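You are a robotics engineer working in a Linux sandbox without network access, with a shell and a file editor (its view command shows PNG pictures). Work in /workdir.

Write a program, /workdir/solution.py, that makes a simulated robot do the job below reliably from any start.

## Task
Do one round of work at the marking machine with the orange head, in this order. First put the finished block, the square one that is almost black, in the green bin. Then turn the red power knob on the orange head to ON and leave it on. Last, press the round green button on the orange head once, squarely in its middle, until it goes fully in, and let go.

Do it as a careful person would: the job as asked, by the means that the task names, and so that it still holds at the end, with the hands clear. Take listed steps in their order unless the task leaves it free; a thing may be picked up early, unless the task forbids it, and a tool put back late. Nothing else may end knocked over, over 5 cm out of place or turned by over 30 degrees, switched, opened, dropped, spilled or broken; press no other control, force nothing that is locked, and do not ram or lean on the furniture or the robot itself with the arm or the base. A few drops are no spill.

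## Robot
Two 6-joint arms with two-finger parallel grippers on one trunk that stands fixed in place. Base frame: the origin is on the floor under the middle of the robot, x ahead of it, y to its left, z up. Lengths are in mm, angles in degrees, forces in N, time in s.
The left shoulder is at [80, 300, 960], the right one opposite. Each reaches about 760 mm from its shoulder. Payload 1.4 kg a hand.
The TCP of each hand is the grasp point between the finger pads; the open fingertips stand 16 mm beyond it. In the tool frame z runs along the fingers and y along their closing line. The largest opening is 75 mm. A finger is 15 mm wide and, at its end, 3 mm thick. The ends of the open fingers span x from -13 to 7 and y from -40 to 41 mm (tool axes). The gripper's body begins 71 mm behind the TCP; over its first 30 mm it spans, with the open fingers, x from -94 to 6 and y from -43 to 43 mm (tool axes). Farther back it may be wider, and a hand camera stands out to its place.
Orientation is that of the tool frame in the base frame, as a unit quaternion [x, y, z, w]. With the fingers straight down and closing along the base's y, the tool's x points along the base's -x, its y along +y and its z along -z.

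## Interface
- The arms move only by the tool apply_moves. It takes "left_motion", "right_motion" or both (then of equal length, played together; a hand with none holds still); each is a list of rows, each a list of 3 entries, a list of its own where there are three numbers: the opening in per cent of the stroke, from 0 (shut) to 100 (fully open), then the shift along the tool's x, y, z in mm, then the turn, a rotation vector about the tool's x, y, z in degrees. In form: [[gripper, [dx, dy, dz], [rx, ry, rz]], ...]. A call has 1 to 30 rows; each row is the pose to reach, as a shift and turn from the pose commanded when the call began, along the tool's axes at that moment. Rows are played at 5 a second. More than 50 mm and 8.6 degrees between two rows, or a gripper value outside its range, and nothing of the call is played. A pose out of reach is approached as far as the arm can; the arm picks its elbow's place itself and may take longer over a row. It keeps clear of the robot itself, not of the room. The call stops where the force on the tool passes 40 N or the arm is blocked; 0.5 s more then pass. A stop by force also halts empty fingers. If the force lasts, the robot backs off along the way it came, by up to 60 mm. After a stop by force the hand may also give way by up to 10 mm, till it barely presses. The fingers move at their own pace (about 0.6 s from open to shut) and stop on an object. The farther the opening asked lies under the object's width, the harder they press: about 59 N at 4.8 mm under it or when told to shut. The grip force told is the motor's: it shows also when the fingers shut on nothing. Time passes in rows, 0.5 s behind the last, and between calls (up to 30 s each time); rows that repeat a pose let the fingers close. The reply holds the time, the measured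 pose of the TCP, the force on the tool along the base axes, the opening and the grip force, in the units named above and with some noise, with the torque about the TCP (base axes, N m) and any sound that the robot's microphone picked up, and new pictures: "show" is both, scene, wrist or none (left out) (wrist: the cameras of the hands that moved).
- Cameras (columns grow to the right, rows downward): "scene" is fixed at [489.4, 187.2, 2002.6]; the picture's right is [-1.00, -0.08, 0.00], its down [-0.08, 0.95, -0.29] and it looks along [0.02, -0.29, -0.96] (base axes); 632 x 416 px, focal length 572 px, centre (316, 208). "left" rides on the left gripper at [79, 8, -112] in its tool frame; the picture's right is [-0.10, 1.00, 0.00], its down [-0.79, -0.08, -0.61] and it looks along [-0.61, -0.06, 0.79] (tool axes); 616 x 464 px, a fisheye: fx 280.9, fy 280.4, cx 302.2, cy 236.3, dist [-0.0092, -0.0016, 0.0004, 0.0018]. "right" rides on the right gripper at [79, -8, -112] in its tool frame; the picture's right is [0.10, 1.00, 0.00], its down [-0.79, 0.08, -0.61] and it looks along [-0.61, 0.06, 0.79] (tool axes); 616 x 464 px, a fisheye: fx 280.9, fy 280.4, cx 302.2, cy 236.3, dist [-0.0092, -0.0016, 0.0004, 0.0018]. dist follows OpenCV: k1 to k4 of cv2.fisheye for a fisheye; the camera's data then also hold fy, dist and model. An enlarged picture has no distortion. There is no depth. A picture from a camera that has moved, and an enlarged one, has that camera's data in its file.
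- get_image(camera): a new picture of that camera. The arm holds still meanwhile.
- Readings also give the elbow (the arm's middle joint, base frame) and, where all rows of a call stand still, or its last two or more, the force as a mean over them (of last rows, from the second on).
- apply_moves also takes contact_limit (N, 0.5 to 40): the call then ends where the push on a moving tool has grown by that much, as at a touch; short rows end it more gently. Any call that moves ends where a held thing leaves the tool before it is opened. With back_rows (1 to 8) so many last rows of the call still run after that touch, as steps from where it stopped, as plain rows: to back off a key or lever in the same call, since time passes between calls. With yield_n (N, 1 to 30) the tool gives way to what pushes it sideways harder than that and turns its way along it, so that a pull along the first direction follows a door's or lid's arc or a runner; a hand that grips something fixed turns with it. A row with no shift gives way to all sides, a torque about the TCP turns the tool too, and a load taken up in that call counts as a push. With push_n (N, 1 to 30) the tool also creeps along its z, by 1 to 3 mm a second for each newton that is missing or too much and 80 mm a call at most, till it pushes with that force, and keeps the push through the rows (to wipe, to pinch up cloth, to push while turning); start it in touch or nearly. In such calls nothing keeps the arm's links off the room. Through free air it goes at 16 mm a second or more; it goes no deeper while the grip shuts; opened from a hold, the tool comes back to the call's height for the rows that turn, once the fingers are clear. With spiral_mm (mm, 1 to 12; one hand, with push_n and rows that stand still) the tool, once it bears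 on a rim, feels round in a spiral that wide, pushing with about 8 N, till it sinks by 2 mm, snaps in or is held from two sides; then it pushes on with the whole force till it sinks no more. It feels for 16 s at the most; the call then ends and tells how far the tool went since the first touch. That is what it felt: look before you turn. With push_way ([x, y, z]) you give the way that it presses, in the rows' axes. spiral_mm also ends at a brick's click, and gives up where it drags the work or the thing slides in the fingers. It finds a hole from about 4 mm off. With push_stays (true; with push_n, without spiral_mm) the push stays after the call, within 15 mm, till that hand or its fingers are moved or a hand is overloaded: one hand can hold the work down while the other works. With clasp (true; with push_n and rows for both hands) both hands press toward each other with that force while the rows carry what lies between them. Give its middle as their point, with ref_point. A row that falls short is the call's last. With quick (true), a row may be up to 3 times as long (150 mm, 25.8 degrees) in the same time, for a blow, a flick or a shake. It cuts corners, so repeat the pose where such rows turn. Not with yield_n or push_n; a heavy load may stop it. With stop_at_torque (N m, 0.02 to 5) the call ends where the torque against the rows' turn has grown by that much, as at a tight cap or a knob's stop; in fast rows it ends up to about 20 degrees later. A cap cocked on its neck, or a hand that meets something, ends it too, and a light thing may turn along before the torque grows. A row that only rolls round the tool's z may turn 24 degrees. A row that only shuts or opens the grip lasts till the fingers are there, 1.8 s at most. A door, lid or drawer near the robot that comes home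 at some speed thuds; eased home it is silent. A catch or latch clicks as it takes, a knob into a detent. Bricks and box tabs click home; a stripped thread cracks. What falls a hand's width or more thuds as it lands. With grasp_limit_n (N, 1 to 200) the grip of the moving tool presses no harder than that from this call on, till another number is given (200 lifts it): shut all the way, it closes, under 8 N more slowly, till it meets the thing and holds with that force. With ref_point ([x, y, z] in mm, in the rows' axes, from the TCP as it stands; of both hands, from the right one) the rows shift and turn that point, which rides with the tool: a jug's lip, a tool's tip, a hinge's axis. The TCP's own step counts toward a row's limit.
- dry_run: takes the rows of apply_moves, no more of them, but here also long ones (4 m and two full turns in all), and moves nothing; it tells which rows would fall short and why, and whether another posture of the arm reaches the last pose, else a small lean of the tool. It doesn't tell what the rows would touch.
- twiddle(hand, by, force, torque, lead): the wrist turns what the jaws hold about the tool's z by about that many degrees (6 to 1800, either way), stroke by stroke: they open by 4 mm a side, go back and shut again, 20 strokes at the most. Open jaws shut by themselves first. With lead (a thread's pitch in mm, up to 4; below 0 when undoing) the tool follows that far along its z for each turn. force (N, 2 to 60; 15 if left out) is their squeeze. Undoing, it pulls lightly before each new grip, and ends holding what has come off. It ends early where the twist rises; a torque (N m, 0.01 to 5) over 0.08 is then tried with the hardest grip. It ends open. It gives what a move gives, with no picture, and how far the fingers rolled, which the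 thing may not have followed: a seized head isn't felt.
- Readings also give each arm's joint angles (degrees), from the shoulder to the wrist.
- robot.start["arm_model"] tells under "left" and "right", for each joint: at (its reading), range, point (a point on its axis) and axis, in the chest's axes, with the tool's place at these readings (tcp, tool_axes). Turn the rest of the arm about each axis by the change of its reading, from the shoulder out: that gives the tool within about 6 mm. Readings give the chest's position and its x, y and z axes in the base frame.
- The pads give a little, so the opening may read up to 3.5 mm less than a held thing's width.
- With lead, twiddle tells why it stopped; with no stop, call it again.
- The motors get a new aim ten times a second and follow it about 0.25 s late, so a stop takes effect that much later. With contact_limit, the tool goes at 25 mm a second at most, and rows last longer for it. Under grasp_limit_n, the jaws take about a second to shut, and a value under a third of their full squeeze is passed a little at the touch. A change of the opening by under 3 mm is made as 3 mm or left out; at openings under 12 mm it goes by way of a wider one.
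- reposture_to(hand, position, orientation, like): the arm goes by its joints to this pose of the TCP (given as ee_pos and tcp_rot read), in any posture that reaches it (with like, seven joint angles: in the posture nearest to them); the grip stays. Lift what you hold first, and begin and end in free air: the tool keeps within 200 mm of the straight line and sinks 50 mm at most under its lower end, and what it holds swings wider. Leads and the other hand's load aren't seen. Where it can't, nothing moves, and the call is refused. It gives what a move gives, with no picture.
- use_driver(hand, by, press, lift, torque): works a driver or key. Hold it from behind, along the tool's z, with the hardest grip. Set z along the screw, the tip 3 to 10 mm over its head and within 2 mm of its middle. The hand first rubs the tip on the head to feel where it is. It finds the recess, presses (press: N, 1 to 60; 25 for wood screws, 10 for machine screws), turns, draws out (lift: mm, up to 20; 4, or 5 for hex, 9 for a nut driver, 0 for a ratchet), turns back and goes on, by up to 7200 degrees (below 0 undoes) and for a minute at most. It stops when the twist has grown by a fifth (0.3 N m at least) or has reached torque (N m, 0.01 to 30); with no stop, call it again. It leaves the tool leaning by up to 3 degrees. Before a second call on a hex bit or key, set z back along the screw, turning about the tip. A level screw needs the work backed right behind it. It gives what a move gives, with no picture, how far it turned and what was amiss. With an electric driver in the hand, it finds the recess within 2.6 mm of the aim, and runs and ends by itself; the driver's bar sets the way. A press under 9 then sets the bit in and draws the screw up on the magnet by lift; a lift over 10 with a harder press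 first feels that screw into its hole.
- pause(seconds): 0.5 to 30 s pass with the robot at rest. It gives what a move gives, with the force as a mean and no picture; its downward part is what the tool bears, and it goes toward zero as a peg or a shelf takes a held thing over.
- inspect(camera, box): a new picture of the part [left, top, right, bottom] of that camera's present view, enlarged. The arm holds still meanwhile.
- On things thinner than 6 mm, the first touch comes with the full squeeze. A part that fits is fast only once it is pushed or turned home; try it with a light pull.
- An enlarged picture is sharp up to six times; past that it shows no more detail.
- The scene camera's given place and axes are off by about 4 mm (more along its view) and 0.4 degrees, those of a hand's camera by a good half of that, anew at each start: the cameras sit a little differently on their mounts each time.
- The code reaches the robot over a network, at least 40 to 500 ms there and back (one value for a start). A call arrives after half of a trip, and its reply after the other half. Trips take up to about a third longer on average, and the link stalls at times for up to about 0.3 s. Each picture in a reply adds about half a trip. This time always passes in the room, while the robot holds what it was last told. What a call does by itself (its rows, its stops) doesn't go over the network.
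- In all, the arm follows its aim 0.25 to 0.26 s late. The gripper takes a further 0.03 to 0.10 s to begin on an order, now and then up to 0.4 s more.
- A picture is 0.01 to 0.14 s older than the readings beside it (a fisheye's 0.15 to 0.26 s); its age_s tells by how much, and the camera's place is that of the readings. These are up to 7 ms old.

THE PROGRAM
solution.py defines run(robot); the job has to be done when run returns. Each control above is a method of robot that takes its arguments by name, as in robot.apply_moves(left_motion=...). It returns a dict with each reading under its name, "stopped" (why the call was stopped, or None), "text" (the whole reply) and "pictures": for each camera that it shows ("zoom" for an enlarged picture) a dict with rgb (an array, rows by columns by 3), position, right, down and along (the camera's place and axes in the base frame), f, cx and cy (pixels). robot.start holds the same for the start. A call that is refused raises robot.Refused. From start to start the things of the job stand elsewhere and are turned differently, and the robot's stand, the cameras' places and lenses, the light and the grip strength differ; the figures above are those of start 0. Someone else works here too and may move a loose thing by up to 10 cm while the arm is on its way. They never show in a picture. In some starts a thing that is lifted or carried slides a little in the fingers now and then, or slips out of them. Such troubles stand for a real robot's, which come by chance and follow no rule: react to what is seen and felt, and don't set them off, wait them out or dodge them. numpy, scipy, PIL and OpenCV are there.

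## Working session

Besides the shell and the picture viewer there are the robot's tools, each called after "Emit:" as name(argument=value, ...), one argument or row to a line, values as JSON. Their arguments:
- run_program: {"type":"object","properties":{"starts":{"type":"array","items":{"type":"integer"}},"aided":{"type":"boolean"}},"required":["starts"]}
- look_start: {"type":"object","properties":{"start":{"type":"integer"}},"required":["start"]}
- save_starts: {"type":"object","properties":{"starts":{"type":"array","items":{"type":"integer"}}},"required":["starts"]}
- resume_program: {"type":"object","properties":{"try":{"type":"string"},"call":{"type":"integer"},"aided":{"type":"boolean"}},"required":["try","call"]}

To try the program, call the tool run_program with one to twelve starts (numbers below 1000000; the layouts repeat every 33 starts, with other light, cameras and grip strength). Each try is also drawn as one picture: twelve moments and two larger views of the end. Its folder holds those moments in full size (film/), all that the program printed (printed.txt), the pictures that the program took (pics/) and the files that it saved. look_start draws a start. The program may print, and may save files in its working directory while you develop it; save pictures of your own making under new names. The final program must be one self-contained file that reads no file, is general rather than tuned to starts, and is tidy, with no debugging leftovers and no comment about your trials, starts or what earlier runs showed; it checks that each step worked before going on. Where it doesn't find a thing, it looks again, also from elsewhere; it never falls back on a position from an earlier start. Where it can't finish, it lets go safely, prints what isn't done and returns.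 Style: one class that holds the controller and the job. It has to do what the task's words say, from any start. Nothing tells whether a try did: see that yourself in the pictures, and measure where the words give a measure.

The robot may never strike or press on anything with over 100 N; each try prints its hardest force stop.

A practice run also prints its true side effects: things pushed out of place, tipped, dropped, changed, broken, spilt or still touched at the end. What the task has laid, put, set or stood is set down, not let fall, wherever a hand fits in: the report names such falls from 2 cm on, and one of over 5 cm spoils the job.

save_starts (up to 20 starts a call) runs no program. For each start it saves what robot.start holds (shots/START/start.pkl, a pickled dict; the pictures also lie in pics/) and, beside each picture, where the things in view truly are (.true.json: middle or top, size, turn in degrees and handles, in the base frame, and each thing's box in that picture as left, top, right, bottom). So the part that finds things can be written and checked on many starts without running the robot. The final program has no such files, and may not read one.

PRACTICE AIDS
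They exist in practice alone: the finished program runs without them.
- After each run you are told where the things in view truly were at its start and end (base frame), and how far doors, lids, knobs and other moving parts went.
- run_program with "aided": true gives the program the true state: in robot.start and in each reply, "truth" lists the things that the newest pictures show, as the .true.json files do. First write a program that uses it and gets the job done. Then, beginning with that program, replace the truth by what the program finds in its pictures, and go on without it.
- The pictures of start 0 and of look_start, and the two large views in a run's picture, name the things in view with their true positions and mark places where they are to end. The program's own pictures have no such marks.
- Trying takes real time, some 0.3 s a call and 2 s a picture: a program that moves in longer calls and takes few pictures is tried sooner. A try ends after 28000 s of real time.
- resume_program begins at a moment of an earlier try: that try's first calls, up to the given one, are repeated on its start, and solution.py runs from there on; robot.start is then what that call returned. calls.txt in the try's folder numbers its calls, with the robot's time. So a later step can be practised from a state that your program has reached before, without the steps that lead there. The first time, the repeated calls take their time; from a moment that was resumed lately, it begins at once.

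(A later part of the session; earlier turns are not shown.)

```bash
cd /workdir && cat src/a_geom.py src/b_vision.py
```

```text
"""One round at the marking machine: block into the bin, power knob to ON, press the button.

The scene camera tells roughly where things are. The arm's readings are off by several degrees,
so close to each thing its outline is fitted in the hand camera's picture, which tells where the
hand truly is. Lengths are in mm and angles in degrees; a pose is a 4 x 4 matrix.
"""
from contextlib import suppress
from functools import lru_cache
from itertools import product
from types import SimpleNamespace

import cv2
import numpy as np
from numpy.linalg import inv, norm
from scipy.ndimage import map_coordinates
from scipy.optimize import least_squares
from scipy.spatial import ConvexHull
from scipy.spatial.transform import Rotation


# Poses

def pose_of(position=(0, 0, 0), turn=(0, 0, 0)):
    pose = np.eye(4)
    pose[:3, :3] = Rotation.from_rotvec(turn, degrees=True).as_matrix()
    pose[:3, 3] = position
    return pose


def turn_of(pose):
    return Rotation.from_matrix(pose[:3, :3]).as_rotvec(degrees=True)


def heading_of(vector):
    return np.degrees(np.arctan2(vector[1], vector[0]))


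def wrapped(angle):
    return (angle + 180) % 360 - 180


def apply(pose, points):
    return np.asarray(points, float) @ pose[:3, :3].T + pose[:3, 3]


def nudged(pose, change):
    """The pose shifted by change[:3] and turned about its own origin by change[3:], in base axes."""
    result = pose_of(pose[:3, 3] + change[:3], change[3:])
    result[:3, :3] = result[:3, :3] @ pose[:3, :3]
    return result


def change_between(start, end):
    return np.concatenate([end[:3, 3] - start[:3, 3], turn_of(end @ inv(start))])


def shifted(pose, shift):
    return pose_of(shift) @ pose


def tool_pose(position, tilt, heading=0.0):
    """Fingers closing level, leaning by tilt from straight down toward the heading."""
    return pose_of(position, (0, 0, heading)) @ pose_of(turn=(0, 180 - tilt, 0))


def before_grip(grip, distance):
    """A pose on the way to a grip, which comes in halfway between straight down and along the fingers."""
    return shifted(grip, 0.5 * distance * (np.array([0, 0, 1]) - grip[:3, 2]))


# Shapes: each is a list of convex solids

def solid(corners):
    corners = np.array(corners, float)
    hull = ConvexHull(corners)
    edges = [(*np.delete(hull.simplices[face], k), face, other)
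             for face, others in enumerate(hull.neighbors) for k, other in enumerate(others)
             if face < other and hull.equations[face, :3] @ hull.equations[other, :3] < 0.9999]
    return SimpleNamespace(corners=corners, planes=hull.equations, edges=np.array(edges))


def box(xs, ys, zs):
    return solid(list(product(xs, ys, zs)))


def rounded_box(xs, ys, zs, radius):
    ways = np.array([way for way in product((0, 1), repeat=3) if any(way)], float)
    inset = radius * (1 - ways / norm(ways, axis=1, keepdims=True))
    return solid(np.vstack([corner + inset * inward for corner, inward
                            in zip(product(xs, ys, zs), product((1, -1), repeat=3))]))


def prism(profile, ys):
    return solid([(x, y, z) for x, z in profile for y in ys])


def disc(xs, y, z, radius):
    angles = np.linspace(0, 2 * np.pi, 24, endpoint=False)
    return solid([(x, y + radius * np.cos(a), z + radius * np.sin(a)) for x in xs for a in angles])


def placed(pose, shape):
    back = inv(pose)
    return [SimpleNamespace(corners=apply(pose, s.corners), planes=s.planes @ back, edges=s.edges)
            for s in shape]


def corners_of(shape):
    return np.vstack([s.corners for s in shape])


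def edge_points(shape, spacing=5.0):
    return np.vstack([np.linspace(a, b, int(norm(b - a) / spacing) + 2)
                      for s in shape for a, b in s.corners[s.edges[:, :2]]])


def clearance(points, shape):
    """A lower bound of the points' distance from the shape; below zero inside it."""
    return min((points @ s.planes[:, :3].T + s.planes[:, 3]).max(axis=1).min() for s in shape)


BENCH_HEIGHT = 850.0  # nominal: the fits start from it

# The block, about its middle.
BLOCK_WIDTH, BLOCK_HEIGHT = 50.0, 25.0
BLOCK = [box((-25, 25), (-25, 25), (-12.5, 12.5))]

# The bin, about the middle of its foot; x points to its low front.
BIN_FLOOR, BIN_RIM = 2.5, 90.0
BIN_SIDE = [(-135, 0), (-135, 90), (78, 90), (135, 48), (105, 0)]
BIN_SIDES = [prism(BIN_SIDE, (-90, -87)), prism(BIN_SIDE, (87, 90)),
             box((-135, 78), (-93, -80), (86, 90)), box((-135, 78), (80, 93), (86, 90))]
BIN = BIN_SIDES + [prism([(-135, 0), (-135, 90), (135, 48), (105, 0)], (-90, 90))]
BIN_WALLS = BIN_SIDES + [box((-135, -132), (-90, 90), (0, 90)),
                         prism([(102, 0), (105, 0), (135, 48), (132, 48)], (-90, 90))]

# The machine, about the foot of the knob; x points into the head.
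KNOB_ABOVE_BENCH = 240.0
KNOB_TOP, KNOB_BAR_WIDTH, KNOB_DOT_RADIUS, KNOB_ON = -33.5, 10.5, 13.5, 90.0
BUTTON_FACE, BUTTON_STROKE = np.array([-14.0, -100.0, -10.0]), 5.0
HEAD = [rounded_box((0, 220), (-150, 50), (-90, 60), 13.5)]
MACHINE_BULK = [box((0, 220), (-150, 50), (-90, 60)), box((-110, 300), (-210, 110), (-240, -210))]
PANEL = {"orange": HEAD,
         "yellow": [box((-0.6, 0), (-45.2, 45.2), (-45.2, 45.2))],
         "green": [disc((BUTTON_FACE[0], -4), *BUTTON_FACE[1:], 12)]}

# The hand, about the TCP, and the arm.
FULL_GAP = 75.0
FINGER_END = np.array([-0.4, 0.0, 16.0])
FINGER_SECTIONS = [(16, -6.6, 5.6, 2.9), (-12, -28, 6, 7.4), (-50, -62, 6, 23), (-68, -94, 6, 30)]
HAND_BODY = [box((-94, 6), (-43, 43), (-88, -66)), box((-90, -10), (-34, 34), (-205, -88))]
WRIST_IN_TOOL, WRIST_LINK, SHOULDER_OFFSET = np.array([-44.3, 0.0, -166.0]), 74.0, 20.0
LONGEST_STRETCH = 512.5
# Places for the left hand, as x, y, z, tilt and heading; those of the right one are their mirror.
LOOKOUTS = [(390, 330, 1040, 20, 0), (400, 480, 1060, 25, -30), (460, 200, 1080, 35, 0)]


@lru_cache(maxsize=None)
def fingers(gap):
    """Both fingertips, then the rest of both fingers; a section is z, x from, x to, thickness."""
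    return [solid([(x, side * (gap / 2 + y), z) for z, x0, x1, thickness in sections
                   for x in (x0, x1) for y in (0, thickness)])
            for sections in (FINGER_SECTIONS[:2], FINGER_SECTIONS[1:]) for side in (-1, 1)]


# Pictures

def camera_pose(picture):
    pose = pose_of(picture["position"])
    axes = np.array([picture["right"], picture["down"], picture["along"]])
    pose[:3, :3] = Rotation.from_matrix(axes.T).as_matrix()
    return pose


def lens_factor(picture, angle):
    return np.polyval([*picture["dist"][::-1], 1.0], angle ** 2)


def project(picture, points):
    """The pixels of points that are given in the camera's frame."""
    if picture.get("model") == "fisheye":
        off_axis = np.maximum(norm(points[..., :2], axis=-1), 1e-9)
        angle = np.arctan2(off_axis, points[..., 2])
        scale = angle * lens_factor(picture, angle) / off_axis
    else:
        scale = 1 / np.maximum(points[..., 2], 1e-3)
    focal = (picture["f"], picture.get("fy", picture["f"]))
    return points[..., :2] * scale[..., None] * focal + (picture["cx"], picture["cy"])


def rays(picture, pixels):
    """The directions of pixels in the camera's frame."""
    focal = (picture["f"], picture.get("fy", picture["f"]))
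    flat = (np.asarray(pixels, float) - (picture["cx"], picture["cy"])) / focal
    ahead = np.ones(flat.shape[:-1])
    if picture.get("model") == "fisheye":
        angle = radius = np.maximum(norm(flat, axis=-1), 1e-9)
        for _ in range(4):
            angle = radius / lens_factor(picture, angle)
        ahead = radius / np.tan(angle)
    return np.concatenate([flat, ahead[..., None]], axis=-1)


def on_level(picture, pixels, height):
    """Where the pixels' rays meet a level plane, in the base frame."""
    eye, ways = picture["pose"][:3, 3], rays(picture, pixels) @ picture["pose"][:3, :3].T
    return eye + ways * (height - eye[2]) / np.minimum(ways[..., 2:], -1e-3)


def pixels_of(picture, points):
    return project(picture, apply(inv(picture["pose"]), points))


def sample(image, pixels):
    return map_coordinates(image, [pixels[..., 1], pixels[..., 0]], order=1, mode="nearest")


def colour_map(picture, colour):
    """An image that is high where the picture has that colour, whatever the light."""
    red, green, blue = cv2.split(cv2.GaussianBlur(picture["rgb"].astype(np.float32), (0, 0), 0.6))
    if colour == "green":
        return ((green - np.maximum(red, blue)) / (green + 20)).clip(0.03, 0.35)
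    if colour == "yellow":
        return (green - blue) / (np.maximum(red, green) + 20)
    if colour == "orange":
        return (red - blue) / (red + 20) * (8 * (red - green) / (red + 20) + 1).clip(0, 1)
    if colour == "white":
        return blue / (red + 20)
    # Dark: shadows on the bench are dark too, but yellower than steel.
    return 0.7 * np.log((blue + 25) / (green + 25)).clip(-0.25, 0.05) - 0.5 * np.log(np.maximum(red, green) + 40)


def largest_patch(mask):
    count, labels, stats, _ = cv2.connectedComponentsWithStats(mask.astype(np.uint8))
    if count < 2:
        return np.empty((0, 2))
    return np.argwhere(labels == 1 + stats[1:, cv2.CC_STAT_AREA].argmax())[:, ::-1]


def covered(shape, ways):
    """Which rays from the origin meet the shape."""
    hit = np.zeros(len(ways), bool)
    for s in shape:
        slope = ways @ s.planes[:, :3].T
        depth = -s.planes[:, 3] / np.where(slope == 0, 1e-12, slope)
        hit |= np.where(slope < 0, depth, 0).max(axis=1) < np.where(slope >= 0, depth, np.inf).min(axis=1)
    return hit


def is_hidden(picture, points, shape):
    """Which points lie outside the picture or in line with the shape; all in the base frame."""
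    eye, pixels = picture["pose"][:3, 3], pixels_of(picture, points)
    inside = ((pixels > 0) & (pixels < picture["rgb"].shape[1::-1])).all(axis=1)
    return ~inside | covered(placed(pose_of(-eye), shape), points - eye)


def outline(picture, shape, pose, hidden=(), spacing=3.0):
    """The visible outline of a shape at a pose in the camera's frame: its points in the shape's
    frame, their pixels and the outward normals there. What may hide it is in the camera's frame."""
    shape = placed(pose, shape)
    points, outward = [np.empty((0, 3))], [np.empty((0, 3))]
    for s in shape:
        facing = s.planes[:, 3] > 0
        for ends in s.corners[s.edges[facing[s.edges[:, 2]] != facing[s.edges[:, 3]], :2]]:
            count = int(min(norm(np.diff(project(picture, ends), axis=0)) / spacing + 0.7, 200))
            points.append(ends[0] + np.outer((np.arange(count) + 0.5) / max(count, 1), ends[1] - ends[0]))
            across = np.cross(*ends)
            outward.append(np.tile(across * -np.sign(across @ s.corners.mean(axis=0)), (count, 1)))
    points, outward = np.vstack(points), np.vstack(outward)
    pixels = project(picture, points)
    normals = project(picture, points + 0.05 * outward / norm(outward, axis=1, keepdims=True)) - pixels
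    along = np.cross(points, outward)
    along = project(picture, points + 0.05 * along / norm(along, axis=1, keepdims=True)) - pixels
    normals -= along * ((normals * along).sum(axis=1) / (along ** 2).sum(axis=1))[:, None]
    normals /= norm(normals, axis=1, keepdims=True)
    size = np.array(picture["rgb"].shape[1::-1])
    seen = ((pixels > 4) & (pixels < size - 5)).all(axis=1) & (points[:, 2] > 0.5 * norm(points, axis=1))
    seen &= ~covered([*shape, *hidden], rays(picture, pixels + 0.3 * normals))
    seen &= ~covered(hidden, rays(picture, pixels + 4 * normals))
    return apply(inv(pose), points[seen]), pixels[seen], normals[seen]


def best_shift(images, outlines, slack):
    """The shift in pixels that lays the outlines best on the images' edges."""
    step = max(1.5, slack / 20)
    line = np.arange(-np.ceil(slack / step), np.ceil(slack / step) + 1) * step
    shifts = np.array(list(product(line, line)))
    score = np.zeros(len(shifts))
    for image, (_, pixels, normals) in zip(images, outlines):
        if len(pixels):
            some = slice(None, None, len(pixels) // 80 + 1)
            smooth = cv2.GaussianBlur(image, (0, 0), step)
            spots, across = pixels[some] + shifts[:, None], 1.5 * step * normals[some]
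            contrast = sample(smooth, spots - across) - sample(smooth, spots + across)
            score += np.tanh(contrast / 0.2).mean(axis=1) * np.sqrt(len(pixels))
    return shifts[(score * (1 - 0.15 * (norm(shifts, axis=1) / slack) ** 2)).argmax()]


def find_edges(image, pixels, normals, reach):
    """How far along each normal the image steps down, and whether there is such a step."""
    offsets = np.arange(-np.ceil(reach) - 3, np.ceil(reach) + 3.1, 0.5)
    profiles = sample(image, pixels[:, None] + offsets[:, None] * normals[:, None])
    kernel = np.array([0.5, 1, 1, 0.7, 0, -0.7, -1, -1, -0.5]) / 3.2
    steps = np.lib.stride_tricks.sliding_window_view(profiles, len(kernel), axis=1) @ kernel
    offsets = offsets[4:-4]
    best = (steps * (1 - 0.5 * (offsets / offsets[-1]) ** 2))[:, 1:-1].argmax(axis=1) + 1
    before, peak, after = (steps[np.arange(len(best)), best + k] for k in (-1, 0, 1))
    between = (0.5 * (before - after) / np.minimum(before - 2 * peak + after, -1e-9)).clip(-1, 1)
    return offsets[best] + 0.5 * between, (peak > 0.06) & (peak >= np.maximum(before, after))


def fit_outline(picture, parts, pose_at, spread, slack, hidden=()):
    """Fits the parts (colour: shape), which lie at pose_at(change) in the camera's frame.

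    spread is how large each of the change's six numbers may well be, slack how many pixels the
    outline may be off. Returns the change and the share of the outline that lies on an edge.
    """
    images = [colour_map(picture, colour) for colour in parts]
    spread, scaled, share = np.array(spread, float), np.zeros(6), 0.0
    for reach in (None, min(slack, 14), min(slack, 7), 4, 3, 3):
        outlines = [outline(picture, shape, pose_at(scaled * spread), hidden) for shape in parts.values()]
        points, pixels, normals = map(np.vstack, zip(*outlines))
        if len(points) < 12:
            return scaled * spread, 0.0
        if reach is None:
            offsets, found = normals @ best_shift(images, outlines, slack), np.ones(len(points), bool)
        else:
            offsets, found = map(np.concatenate, zip(*[find_edges(image, *line[1:], reach)
                                                       for image, line in zip(images, outlines)]))
        edges = pixels + offsets[:, None] * normals
        tolerance = max(0.7, (reach or slack) / 4)

        def misses(guess):
            return ((project(picture, apply(pose_at(guess * spread), points)) - edges) * normals).sum(axis=1)

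        def residuals(guess):
            miss = misses(guess)[found] / tolerance
            weight = min(1.0, np.sqrt(60 / len(points))) * (5 if reach is None else 1)
            return np.concatenate([weight * np.sign(miss) * np.sqrt(np.log1p(miss ** 2)), guess])

        scaled = least_squares(residuals, scaled, max_nfev=15).x
        share = np.mean(found & (abs(misses(scaled)) < 1.2))
    return scaled * spread, share


def fit_standing(picture, parts, guesses, spread, slack, hidden=()):
    """The best fit of an upright thing from any of the guesses, and its share. spread is for its
    place, height and heading, slack in mm. The picture itself may lean a little."""
    view, (place, height, heading), lean = inv(picture["pose"]), spread, picture["lean"]
    fits = []
    for guess in guesses:
        change, share = fit_outline(picture, parts, lambda change: view @ nudged(guess, change),
                                    (place, place, height, lean, lean, heading),
                                    slack * picture["f"] / norm(apply(view, guess[:3, 3])), placed(view, hidden))
        fits.append((nudged(guess, change * (1, 1, 1, 0, 0, 1)), share))
    return max(fits, key=lambda fit: fit[1])


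def fit_block(picture, middle, height_spread, slack, hidden):
    """Fits the block near the middle that it would have lying flat; it may also stand on its edge."""
    def fit(guesses):
        return fit_standing(picture, {"dark": BLOCK}, guesses, (15, height_spread, 20), slack, hidden)

    flat = fit([pose_of(middle, (0, 0, heading)) for heading in (0, 22, 45, 67)])
    if flat[1] > 0.65:
        return flat
    upended = pose_of((0, 0, (BLOCK_WIDTH - BLOCK_HEIGHT) / 2), (90, 0, 0))
    on_edge = fit([pose_of(middle, (0, 0, heading)) @ upended for heading in range(0, 180, 30)])
    return on_edge if on_edge[1] > flat[1] + 0.1 else flat


def standing_guess(picture, pixels, height, depth):
    """The middle of a patch, from above, if it is a thing of that height and depth seen from the side."""
    ways = rays(picture, pixels) @ picture["pose"][:3, :3].T
    ways /= norm(ways[:, :2], axis=1, keepdims=True)
    return picture["pose"][:2, 3] + ways[:, :2].mean(axis=0) * (height / np.ptp(ways[:, 2]) + depth / 2)


def rectangle_guesses(picture, pixels, height):
    """The middle of a patch as it lies on a level plane, and the headings of its four sides."""
    middle, _, angle = cv2.minAreaRect(on_level(picture, pixels, height)[:, :2].astype(np.float32))
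    return np.array(middle), angle + np.arange(4) * 90.0


def dark_spots(picture, height, around, span):
    """The places on a level plane that look most like a dark block on a light ground."""
    cell = 3.0
    line = np.arange(-span, span, cell)
    grid = np.stack([*np.meshgrid(around[0] + line, around[1] + line), np.full((len(line),) * 2, height)], -1)
    pixels = pixels_of(picture, grid)
    dark = sample(colour_map(picture, "dark") - colour_map(picture, "green"), pixels)
    core = cv2.blur(dark, (11, 11))
    ring = [np.roll(cv2.blur(dark, (5, 5)), np.round(16 * np.array([np.cos(a), np.sin(a)])).astype(int), (0, 1))
            for a in np.linspace(0, 2 * np.pi, 12, endpoint=False)]
    contrast = core - np.percentile(ring, 60, axis=0)
    peaks = (contrast > 0.12) & (contrast == cv2.dilate(contrast, np.ones((19, 19))))
    return grid[peaks][np.argsort(-contrast[peaks])]


def darkness(picture, pose):
    """The brightness of a block at that pose, as a share of that of the ground around it."""
    _, pixels, normals = outline(picture, BLOCK, inv(picture["pose"]) @ pose)
    middle = pixels_of(picture, pose[:3, 3])
    grey = picture["rgb"].astype(np.float32).mean(axis=2)
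    inner = sample(grey, middle + 0.6 * (pixels - middle))
    outer = sample(grey, middle + 1.7 * (pixels - middle))
    return np.median(inner) / max(np.percentile(outer, 70), 1.0)


def knob_angle(picture, machine):
    """The knob's angle by the white dot on its bar, or None where the dot isn't seen."""
    angles = np.arange(-40.0, 131.0)
    ways = np.stack([0 * angles, -np.sin(np.radians(angles)), np.cos(np.radians(angles))], axis=1)
    white = colour_map(picture, "white")
    arc = np.mean([sample(white, pixels_of(picture, apply(machine, ways * radius + (KNOB_TOP, 0, 0))))
                   for radius in KNOB_DOT_RADIUS + np.arange(-2, 3)], axis=0)
    arc -= np.median(arc)
    peak = arc.argmax()
    dot = (arc > arc[peak] / 2) & (abs(angles - angles[peak]) < 20)
    return np.average(angles[dot], weights=arc[dot]) if arc[peak] > 0.15 else None
```

```bash
cd /workdir && cat src/z_debug.py build.sh dev/tr.sh dev/lib.py dev/show.py dev/stats.py; ls runs dev
```

```text
import pickle as _pickle, sys as _sys
_LOG = []; _OUT = []
np.set_printoptions(suppress=True, precision=1, linewidth=200)
def _p(*a): _OUT.append(' '.join(str(x) for x in a))
def _who():
    f = _sys._getframe(2); names = []
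    while f and len(names) < 3:
        if f.f_code.co_name not in ('<genexpr>', '<lambda>', '_call', '_fit', '_move', '_play', 'play', 'move', 'call', 'settle', '_way', '_sight'): names.append(f.f_code.co_name)
        f = f.f_back
    return '<'.join(names)
_c0 = MarkingRound.call
def _call(self, control, **a):
    r = _c0(self, control, **a)
    _LOG.append(dict(kind='call', control=control, args=a, reply=r, who=_who(), err={h: e.copy() for h, e in self.error.items()}, mount={h: e.copy() for h, e in self.mount.items()},
                     things=(self.machine, self.bin, self.block, self.held), readings={k: v for k, v in self.readings.items() if k not in ('pictures', 'truth', 'arm_model')}))
    if r.get('stopped'): _p('   STOP', r['stopped'])
    for line in r['text'].split('\n'):
        if not line.startswith(('t:', 'left_', 'right_', 'chest', 'taken', 'left joints allow', 'right joints allow')) and 'times; it has' not in line: _p('   TEXT', line)
    return r
MarkingRound.call = _call
def _n(): return sum(1 for e in _LOG if e['kind'] == 'call')
_m0 = MarkingRound.move
def _move(self, hand, target, *a, **k):
    r = _m0(self, hand, target, *a, **k)
    _p(f"#{_n()} t{self.readings['t']} {_who()} {hand[0]} to", target[:3, 3], 'miss', change_between(target, self.pose(hand)), 'lead', change_between(self.read_pose(hand), self.aim[hand])[:3], 'F', np.array(self.readings[hand + '_force']).round(), 'g', self.gap(hand))
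    return r
MarkingRound.move = _move
_f0 = fit_outline
def fit_outline(picture, parts, pose_at, spread, slack, hidden=()):
    c, s = _f0(picture, parts, pose_at, spread, slack, hidden)
    _LOG.append(dict(kind='fit', n=_n(), who=_who(), parts=list(parts), share=s, pts=[outline(picture, sh, pose_at(c), hidden)[1] for sh in parts.values()], change=c))
    _p(f"   fit #{_n()} {_who()} {list(parts)[0]} {s:.2f}", c)
    return c, s
_s0 = MarkingRound.sight
def _sight(self, hand, *a, **k):
    r = _s0(self, hand, *a, **k); _p('   sight', f'{r:.2f}', 'error', self.error[hand], 'at', self.pose(hand)[:3, 3]); return r
MarkingRound.sight = _sight
def _show(owner, name, fmt):
    f = getattr(owner, name) if owner else globals()[name]
    def g(*a, **k):
        r = f(*a, **k); _p('   ' + name, None if r is None else fmt(r)); return r
    setattr(owner, name, g) if owner else globals().__setitem__(name, g)
_thing = lambda T: f"{T[:3, 3]} h{heading_of(T[:3, 0]):.1f}"
_tool = lambda T: f"{T[:3, 3]} tilt {np.degrees(np.arccos(-T[2, 2])):.0f} h{heading_of(T[:3, 2]):.0f}"
for _name in ('find_machine', 'find_bin', 'find_block'): _show(MarkingRound, _name, _thing)
_show(MarkingRound, 'plan_grip', lambda g: _tool(g.pose) + f" open {g.opening} score {g.score:.1f}")
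_show(MarkingRound, 'sees_block_in_bin', str)
_w0 = MarkingRound.plan_way_in
def _way(self):
    import time; t = time.process_time(); w = _w0(self); B = w.end @ self.held
    _p('   plan_way_in', _tool(w.end), 'S %.0f lowest %.0f centre fall %.0f room %.0f' % (w.stretch, self.height_over_floor(w.end), B[2, 3] - self.bin[2, 3] - 15, 2 * (B[2, 3] - w.cost)), 'held', self.held[:3, 3], '%.1fs' % (time.process_time() - t)); return w
MarkingRound.plan_way_in = _way
_pw0 = MarkingRound.part_with_block
def _pw(self):
    _p('   PART at', (self.pose('right') @ self.held)[:3, 3], 'lowest %.0f' % self.height_over_floor(self.pose('right')), 'gap', self.gap('right')); _pw0(self)
MarkingRound.part_with_block = _pw
_show(None, 'fit_block', lambda r: _thing(r[0]) + ' %.2f' % r[1])
for _name in ('knob_angle', 'darkness'): _show(None, _name, lambda v: f"{v:.2f}")
def run(robot):
    try:
        MarkingRound(robot).run()
    finally:
        _pickle.dump(dict(start=robot.start, log=_LOG), open('log.pkl', 'wb')); open('trace.txt', 'w').write('\n'.join(_OUT) + '\n')
#!/bin/bash
cd /workdir; cat src/a_geom.py src/b_vision.py src/c_job.py > src/main.py
if [ "$1" = clean ]; then cp src/main.py solution.py; else cat src/main.py src/z_debug.py $1 > solution.py; fi
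python3 -m py_compile solution.py
#!/bin/bash
# tr.sh run [grep pattern] : a condensed trace
grep -v "fit #.*fit_standing\|fit #.* sight<\|stops so far\|TEXT stopped in" /workdir/runs/$1/trace.txt | sed 's/<put_block_in_bin//; s/<run//; s/<pick_block//; s/<switch_on//; s/  */ /g; s/\[ /[/g; s/ \]/]/g' | cut -c1-170 | grep -E "${2:-.}"
import sys,pickle,json,time; sys.path.insert(0,'dev')
exec(open('src/a_geom.py').read()+open('src/b_vision.py').read()+open('src/c_job.py').read())
np.set_printoptions(suppress=True,precision=1,linewidth=200)
def load(run):
    D=pickle.load(open(f'runs/{run}/log.pkl','rb')); return D['start'],[e for e in D['log'] if e['kind']=='call'],D['log']
def state(run,n):
    """a MarkingRound as it was after call n"""
    start,C,_=load(run); m=MarkingRound(SimpleNamespace(start=start)); e=C[n-1]
    m.readings.update(e['readings']); m.error={h:v.copy() for h,v in e['err'].items()}; m.mount=dict(e['mount']); m.machine,m.bin,m.block,m.held=e['things']
    return m,e
"""show.py run out cols scale n1 n2 ... : the pictures of those calls with the fitted outlines"""
import sys,pickle,cv2,numpy as np
run,out,cols,sc=sys.argv[1],sys.argv[2],int(sys.argv[3]),float(sys.argv[4]); want=[int(a) for a in sys.argv[5:]]
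L=pickle.load(open(f'runs/{run}/log.pkl','rb'))['log']; calls=[e for e in L if e['kind']=='call']; ims=[]
for n in want:
    ps=calls[n-1]['reply']['pictures']
    if not ps: continue
    im=list(ps.values())[0]['rgb'][:,:,::-1].copy(); best={}
    for e in L:
        if e['kind']=='fit' and e['n']==n:
            k=e['who'].split('<')[0]+e['who'].split('<')[1]+e['parts'][0]
            if k not in best or e['share']>=best[k]['share']: best[k]=e
    txt=f'#{n}'
    for j,e in enumerate(best.values()):
        txt+=f" {e['parts'][0]} {e['share']:.2f}"
        for pts in e['pts']:
            for u,v in pts: cv2.circle(im,(int(u*8),int(v*8)),5,[(255,0,255),(255,255,0),(0,255,255)][j%3],-1,cv2.LINE_AA,3)
    im=cv2.resize(im,None,fx=sc,fy=sc,interpolation=cv2.INTER_AREA if sc<1 else cv2.INTER_CUBIC)
    cv2.putText(im,txt,(4,14),0,0.45,(0,0,0),3); cv2.putText(im,txt,(4,14),0,0.45,(255,255,255),1); ims.append(im)
h=max(i.shape[0] for i in ims); w=max(i.shape[1] for i in ims)
ims=[cv2.copyMakeBorder(i,0,h-i.shape[0],0,w-i.shape[1],0) for i in ims]
while len(ims)%cols: ims.append(ims[0]*0)
cv2.imwrite(out,np.vstack([np.hstack(ims[i:i+cols]) for i in range(0,len(ims),cols)]))
import sys,pickle,json; sys.path.insert(0,'dev')
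from vis0 import *
def truth(i):
    T={}
    for c in ['scene','left','right']:
        for t in json.load(open(f'shots/{i}/pics/000_{c}.true.json'))['things']:
            T.setdefault(t['name']+('' if 'centre' in t else '_top'),t)
    return T
if __name__=='__main__':
  for i in range(20):
    d=pickle.load(open(f'shots/{i}/start.pkl','rb')); T=truth(i); s=d['pictures']['scene']; C=np.linalg.inv(cam_frame(s))
    R=np.eye(4); R[:3,:3]=Rotation.from_quat(d['left_tcp_rot']).as_matrix(); R[:3,3]=d['left_ee_pos']
    M=np.linalg.inv(R)@cam_frame(d['pictures']['left'])
    def col(p):
        u,v=project(s,carry(C,p)).round().astype(int); return np.median(s['rgb'][max(v-3,0):v+4,max(u-3,0):u+4].reshape(-1,3),0).astype(int).tolist()
    k=np.array(T['dot-peen marker power switch']['pivot']); b=np.array(T['hardened sample']['centre'])
    print(i,M[:3,3].round(1),'blk',col(b+[0,0,12]),'bench',col([590,k[1]-550,850]),'ann',col([740,k[1]-470,875]),'bin',col(T['pass bin_top']['top']),'head',col(k+[80,-50,60]))
dev:
base.py
cal_bin.py
cal_fing.py
cal_panel.py
cam.py
crop.py
e1.py
e2.py
e3.py
e4.py
lib.py
m.py
ortho.py
reach.py
show.py
stats.py
t_scene.py
tr.sh
vis0.py

runs:
002_start1
003_start0
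004_start0
005_start0
006_start0
006_start1
006_start2
006_start3
006_start4
006_start5
007_start0
007_start1
007_start3
007_start6
008_start0
009_start1
009_start2
009_start3
009_start4
```

```bash
cd /workdir && for s in 1 2 3 4; do echo == $s; dev/tr.sh 009_start$s "PART|plan_way|STOP|fit_block|knob_angle|TEXT|set_down|sees_|find_"; done
```

```text
== 1
 find_machine [668.6 141.9 1094.2] h-0.1
 find_bin [779.7 -179.8 857.8] h0.1
 fit_block [586.3 -203.4 870.3] h-1.3 0.81
 find_block [586.3 -203.4 870.3] h-1.3
 fit_block [589.1 -199.9 866.6] h-1.8 0.90
 plan_way_in [732.3 -189.8 884.2] tilt 52 h0 S 512 lowest 0 centre fall 7 room 5 held [1.2 0. 5.9] 0.6s
 plan_way_in [731.7 -189.8 887.9] tilt 54 h0 S 512 lowest 3 centre fall 10 room 5 held [0.7 -0.1 7.1] 0.5s
 plan_way_in [729.7 -189.8 884.7] tilt 52 h0 S 512 lowest 0 centre fall 7 room 5 held [0.9 -0.1 7.1] 0.6s
#34 t44.7 set_down r to [688.1 -189.9 1004.7] miss [0.4 -0. -0.3 -0.3 0.3 0.] lead [11.8 -1. 47.5] F [5. 2. -3.] g 49.8
#35 t46.3 set_down r to [705.5 -189.9 965.7] miss [-1.4 -1.5 9.5 0.5 -0.4 0.1] lead [17. 1.1 37.9] F [-3. 1. -4.] g 49.8
#36 t47.6 set_down r to [705.5 -189.9 965.7] miss [0.6 -0.6 -2.7 0.2 0.1 0.] lead [16.8 1.8 40.6] F [1. 0. -2.] g 49.8
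#37 t49.0 set_down r to [715.2 -189.8 938.7] miss [-1.5 -0.2 -6.7 -0.2 0.7 -0.2] lead [18.9 2.1 47.3] F [2. 0. -4.] g 49.8
#38 t50.2 set_down r to [715.2 -189.8 938.7] miss [1.9 0.5 0.1 -0.2 -0.4 0.1] lead [16. 1.5 47.1] F [-8. -1. -7.] g 49.8
#39 t51.6 set_down r to [723.3 -189.8 911.7] miss [-0.5 1.2 1.4 -0.2 0.2 -0.1] lead [18.4 0.6 45.7] F [-6. -1. -5.] g 49.8
#40 t53.0 set_down r to [729.7 -189.8 884.7] miss [4.4 2.2 1.5 0.2 -1.4 0.2] lead [16.2 -1.2 44.2] F [12. 2. -3.] g 49.8
#41 t54.3 set_down r to [729.7 -189.8 884.7] miss [2.5 1.5 1.1 0.2 -1. 0.2] lead [13.6 -2.6 43.] F [10. 3. -4.] g 49.8
#42 t55.5 set_down r to [729.7 -189.8 881.7] miss [0.5 -0.1 3.5 0.2 -0.4 -0.] lead [13.1 -2.5 39.5] F [2. 1. -4.] g 49.8
#43 t56.8 set_down r to [729.7 -189.8 881.7] miss [-2.9 -1.4 2.5 -0. 0.8 0.] lead [15.8 -1.1 36.9] F [-9. -2. -4.] g 49.8
 PART at [731.8 -191.4 879.1] lowest -0 gap 49.8
#45 t61.5 set_down r to [684.4 -190.5 1014.7] miss [4.3 -4.1 23.4 0.7 -3.3 -0.2] lead [-2.3 1. 2.4] F [-2. -1. -0.] g 59.7
#46 t62.9 set_down r to [684.4 -190.5 1014.7] miss [-1.5 0.2 7.1 0.1 -0.7 -0.1] lead [-0.3 1. -4.7] F [2. 0. 2.] g 59.7
 find_bin [779.8 -180.3 855.4] h0.2
 sees_block_in_bin True
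 knob_angle -0.14
 TEXT heard: click
 TEXT left hand out of reach, approached as far as the arm can: row 1 (row 1: the arm can't take that pose from this posture; short by 0.0 mm and 5.0 degrees)
 knob_angle 85.97
 TEXT heard: click
 knob_angle 85.59
== 2
 find_machine [670.8 151.2 1094.3] h-0.1
 find_bin [780.7 -170.1 853.3] h-0.1
 fit_block [582.4 -111.3 860.7] h56.7 0.79
 find_block [582.4 -111.3 860.7] h56.7
 fit_block [581.5 -111.9 865.5] h56.9 0.82
 find_bin [780.7 -170.1 853.6] h-0.1
 sees_block_in_bin False
 fit_block [582.4 -111.4 862.] h-33.2 0.79
 find_block [582.4 -111.4 862.] h-33.2
 fit_block [581.3 -111.5 865.9] h56.7 0.81
 find_bin [780.6 -169.8 853.8] h-0.1
 sees_block_in_bin False
 fit_block [582.3 -111.4 861.6] h56.8 0.77
 find_block [582.3 -111.4 861.6] h56.8
 fit_block [581.4 -111.5 866.] h56.9 0.83
 plan_way_in [730.3 -179.7 885.8] tilt 52 h-0 S 512 lowest 9 centre fall 12 room 6 held [2.7 0. 4.6] 0.5s
 plan_way_in [734.8 -179.7 889.4] tilt 54 h-0 S 512 lowest 12 centre fall 16 room 5 held [2. 0.2 5.5] 0.5s
 plan_way_in [733. -179.7 888.8] tilt 52 h-0 S 512 lowest 12 centre fall 15 room 5 held [2.1 0.1 5.4] 0.5s
#86 t105.1 set_down r to [695.2 -179.6 996.8] miss [-0.2 -0.6 -3.3 0.2 0.3 0.] lead [12. -0.4 53.8] F [-13. -2. -10.] g 49.8
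#87 t107.0 set_down r to [717.6 -179.7 942.8] miss [0. 0.4 -0.4 0.1 0.2 0.1] lead [14.9 -0.2 54.1] F [-5. 0. -6.] g 49.8
#88 t108.4 set_down r to [726.1 -179.7 915.8] miss [-0. 1. 15.2 0.4 -1.2 -0.1] lead [17.1 -0.9 38.9] F [8. 2. -2.] g 49.8
#89 t109.7 set_down r to [726.1 -179.7 915.8] miss [0.2 -1. 1.6 0.1 -0.4 0.1] lead [17.4 0.2 37.2] F [0. 1. -3.] g 49.8
#90 t111.2 set_down r to [733. -179.7 888.8] miss [-3.3 0.4 -5.7 -0.3 0.8 0.3] lead [20.7 -0.3 42.9] F [-11. -3. -4.] g 49.8
#91 t112.3 set_down r to [733. -179.7 888.8] miss [-0.1 0. -0.7 -0. -0.1 0.2] lead [19.1 -0.6 43.5] F [-11. -1. -5.] g 49.8
 PART at [735.9 -179.6 883.1] lowest 11 gap 49.8
#93 t116.5 set_down r to [691.5 -180.3 1006.8] miss [2.7 -6.4 11.6 0.2 -1.8 -0.3] lead [-1.6 3.2 6.5] F [-1. -1. -2.] g 59.8
 find_bin [780.6 -169.9 853.7] h-0.0
 sees_block_in_bin True
 knob_angle 1.44
 TEXT heard: click
 knob_angle 86.69
 TEXT heard: click
 knob_angle 87.42
== 3
 find_machine [666. 206.6 1091.1] h-0.0
 find_bin [777. -115. 845.8] h-0.0
 fit_block [516.1 0.8 855.7] h26.5 0.64
 fit_block [847.7 -12.6 870.9] h19.4 0.21
 fit_block [733.3 -8.7 858.3] h44.7 0.08
 fit_block [738.5 -255. 857.8] h-0.5 0.65
 find_block [516.1 0.8 855.7] h26.5
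 fit_block [515.9 0.8 858.5] h27.6 0.91
 plan_way_in [736.1 -125. 882.6] tilt 60 h-0 S 512 lowest 6 centre fall 15 room 5 held [5.2 0. 4.4] 0.6s
 plan_way_in [733.9 -125. 876.4] tilt 58 h-0 S 512 lowest 0 centre fall 8 room 5 held [5.2 -0.1 5.2] 0.6s
 plan_way_in [734.8 -125. 882.3] tilt 58 h-0 S 512 lowest 6 centre fall 14 room 6 held [5.1 -0.1 5.3] 0.5s
#37 t39.9 set_down r to [711.5 -125. 963.3] miss [-2.2 -1. -4.1 -0.4 1. -0.4] lead [15.4 1.2 46.4] F [-8. -2. -6.] g 49.9
#38 t41.1 set_down r to [721. -125. 936.3] miss [1.4 -1.6 -1.4 -0. 0.2 0.2] lead [15.2 3.1 47.8] F [-5. -1. -5.] g 49.9
#39 t42.3 set_down r to [728.7 -125. 909.3] miss [0.1 1.1 -3.2 -0.1 0.5 0.2] lead [17.1 2.4 51.] F [-6. -2. -4.] g 49.9
#40 t43.5 set_down r to [734.8 -125. 882.3] miss [2.3 1.7 -3. 0.2 -0.5 0.1] lead [16.9 1.2 54.1] F [5. 2. -3.] g 49.9
 PART at [739. -123.3 872.1] lowest 3 gap 49.9
#42 t47.2 set_down r to [694.1 -125.9 1006.3] miss [3.1 -5.6 -1.9 -0.1 -0.6 -0.2] lead [-2. 2.4 8.1] F [8. 2. 2.] g 59.8
 find_bin [777.1 -115.1 845.4] h-0.1
 sees_block_in_bin True
 knob_angle 1.45
 TEXT heard: click
 knob_angle 86.33
 TEXT heard: click
 knob_angle 85.67
== 4
 find_machine [666.7 150.1 1082.5] h-0.5
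 find_bin [773.7 -173.5 842.8] h-0.4
 fit_block [521. -54.5 855.7] h10.4 0.87
 find_block [521. -54.5 855.7] h10.4
 fit_block [520.4 -56.1 854.7] h11.0 0.85
 plan_way_in [728.7 -183.2 869.9] tilt 54 h-0 S 512 lowest 0 centre fall 8 room 5 held [1.2 0. 6.] 0.6s
 plan_way_in [725.4 -183.2 870.1] tilt 54 h-0 S 512 lowest 0 centre fall 7 room 5 held [1.1 -0.3 6.6] 0.5s
 plan_way_in [728.4 -183.2 874.] tilt 54 h-0 S 512 lowest 0 centre fall 8 room 6 held [3.7 -0.3 8.3] 0.6s
#33 t50.1 set_down r to [704.5 -183. 955.] miss [-4.4 -0.9 -10.2 -0.3 1.8 -0.3] lead [18.8 0.3 48.3] F [-9. -1. -6.] g 49.8
#34 t51.4 set_down r to [704.5 -183. 955.] miss [1.9 0.6 -3.1 -0.1 -0.3 0.4] lead [15.7 -0.5 51.4] F [-6. -1. -6.] g 49.8
#35 t52.9 set_down r to [714.2 -183.1 928.] miss [-1. -0.8 8.3 -0.1 -0.4 0.] lead [17.7 0.5 43.2] F [-6. -1. -5.] g 49.8
#36 t54.2 set_down r to [714.2 -183.1 928.] miss [1. -0.2 -0. -0.1 -0.3 0.] lead [17.3 0.7 43.2] F [-10. -2. -6.] g 49.8
#37 t55.8 set_down r to [722.1 -183.1 901.] miss [0.8 0.9 -1.3 0. -0.1 0.1] lead [17.6 0. 44.5] F [4. 2. -2.] g 49.8
#38 t57.4 set_down r to [728.4 -183.2 874.] miss [0.3 -0.2 4.3 0.1 -0.1 -0.1] lead [18.6 0.4 40.3] F [-8. -2. -3.] g 49.8
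#39 t58.8 set_down r to [728.4 -183.2 871.] miss [3.9 0.4 7.5 0.4 -1.3 -0.1] lead [16.3 0.3 32.8] F [2. 0. -2.] g 49.8
#40 t60.2 set_down r to [728.4 -183.2 871.] miss [6.3 1.4 7.2 0.2 -1.9 0.] lead [11.1 -0.9 25.6] F [-15. -3. -3.] g 49.8
 PART at [739.5 -182. 870.5] lowest 4 gap 49.8
#42 t64.9 set_down r to [683.6 -183.6 1004.] miss [3.1 -3.2 -5.6 0.2 -0.1 0.] lead [-1.4 1. 12.5] F [1. -0. -2.] g 59.9
 find_bin [773.6 -173.4 843.] h-0.3
 sees_block_in_bin True
 knob_angle 1.99
 TEXT heard: click
 knob_angle 86.50
 TEXT heard: click
 knob_angle 86.54
```

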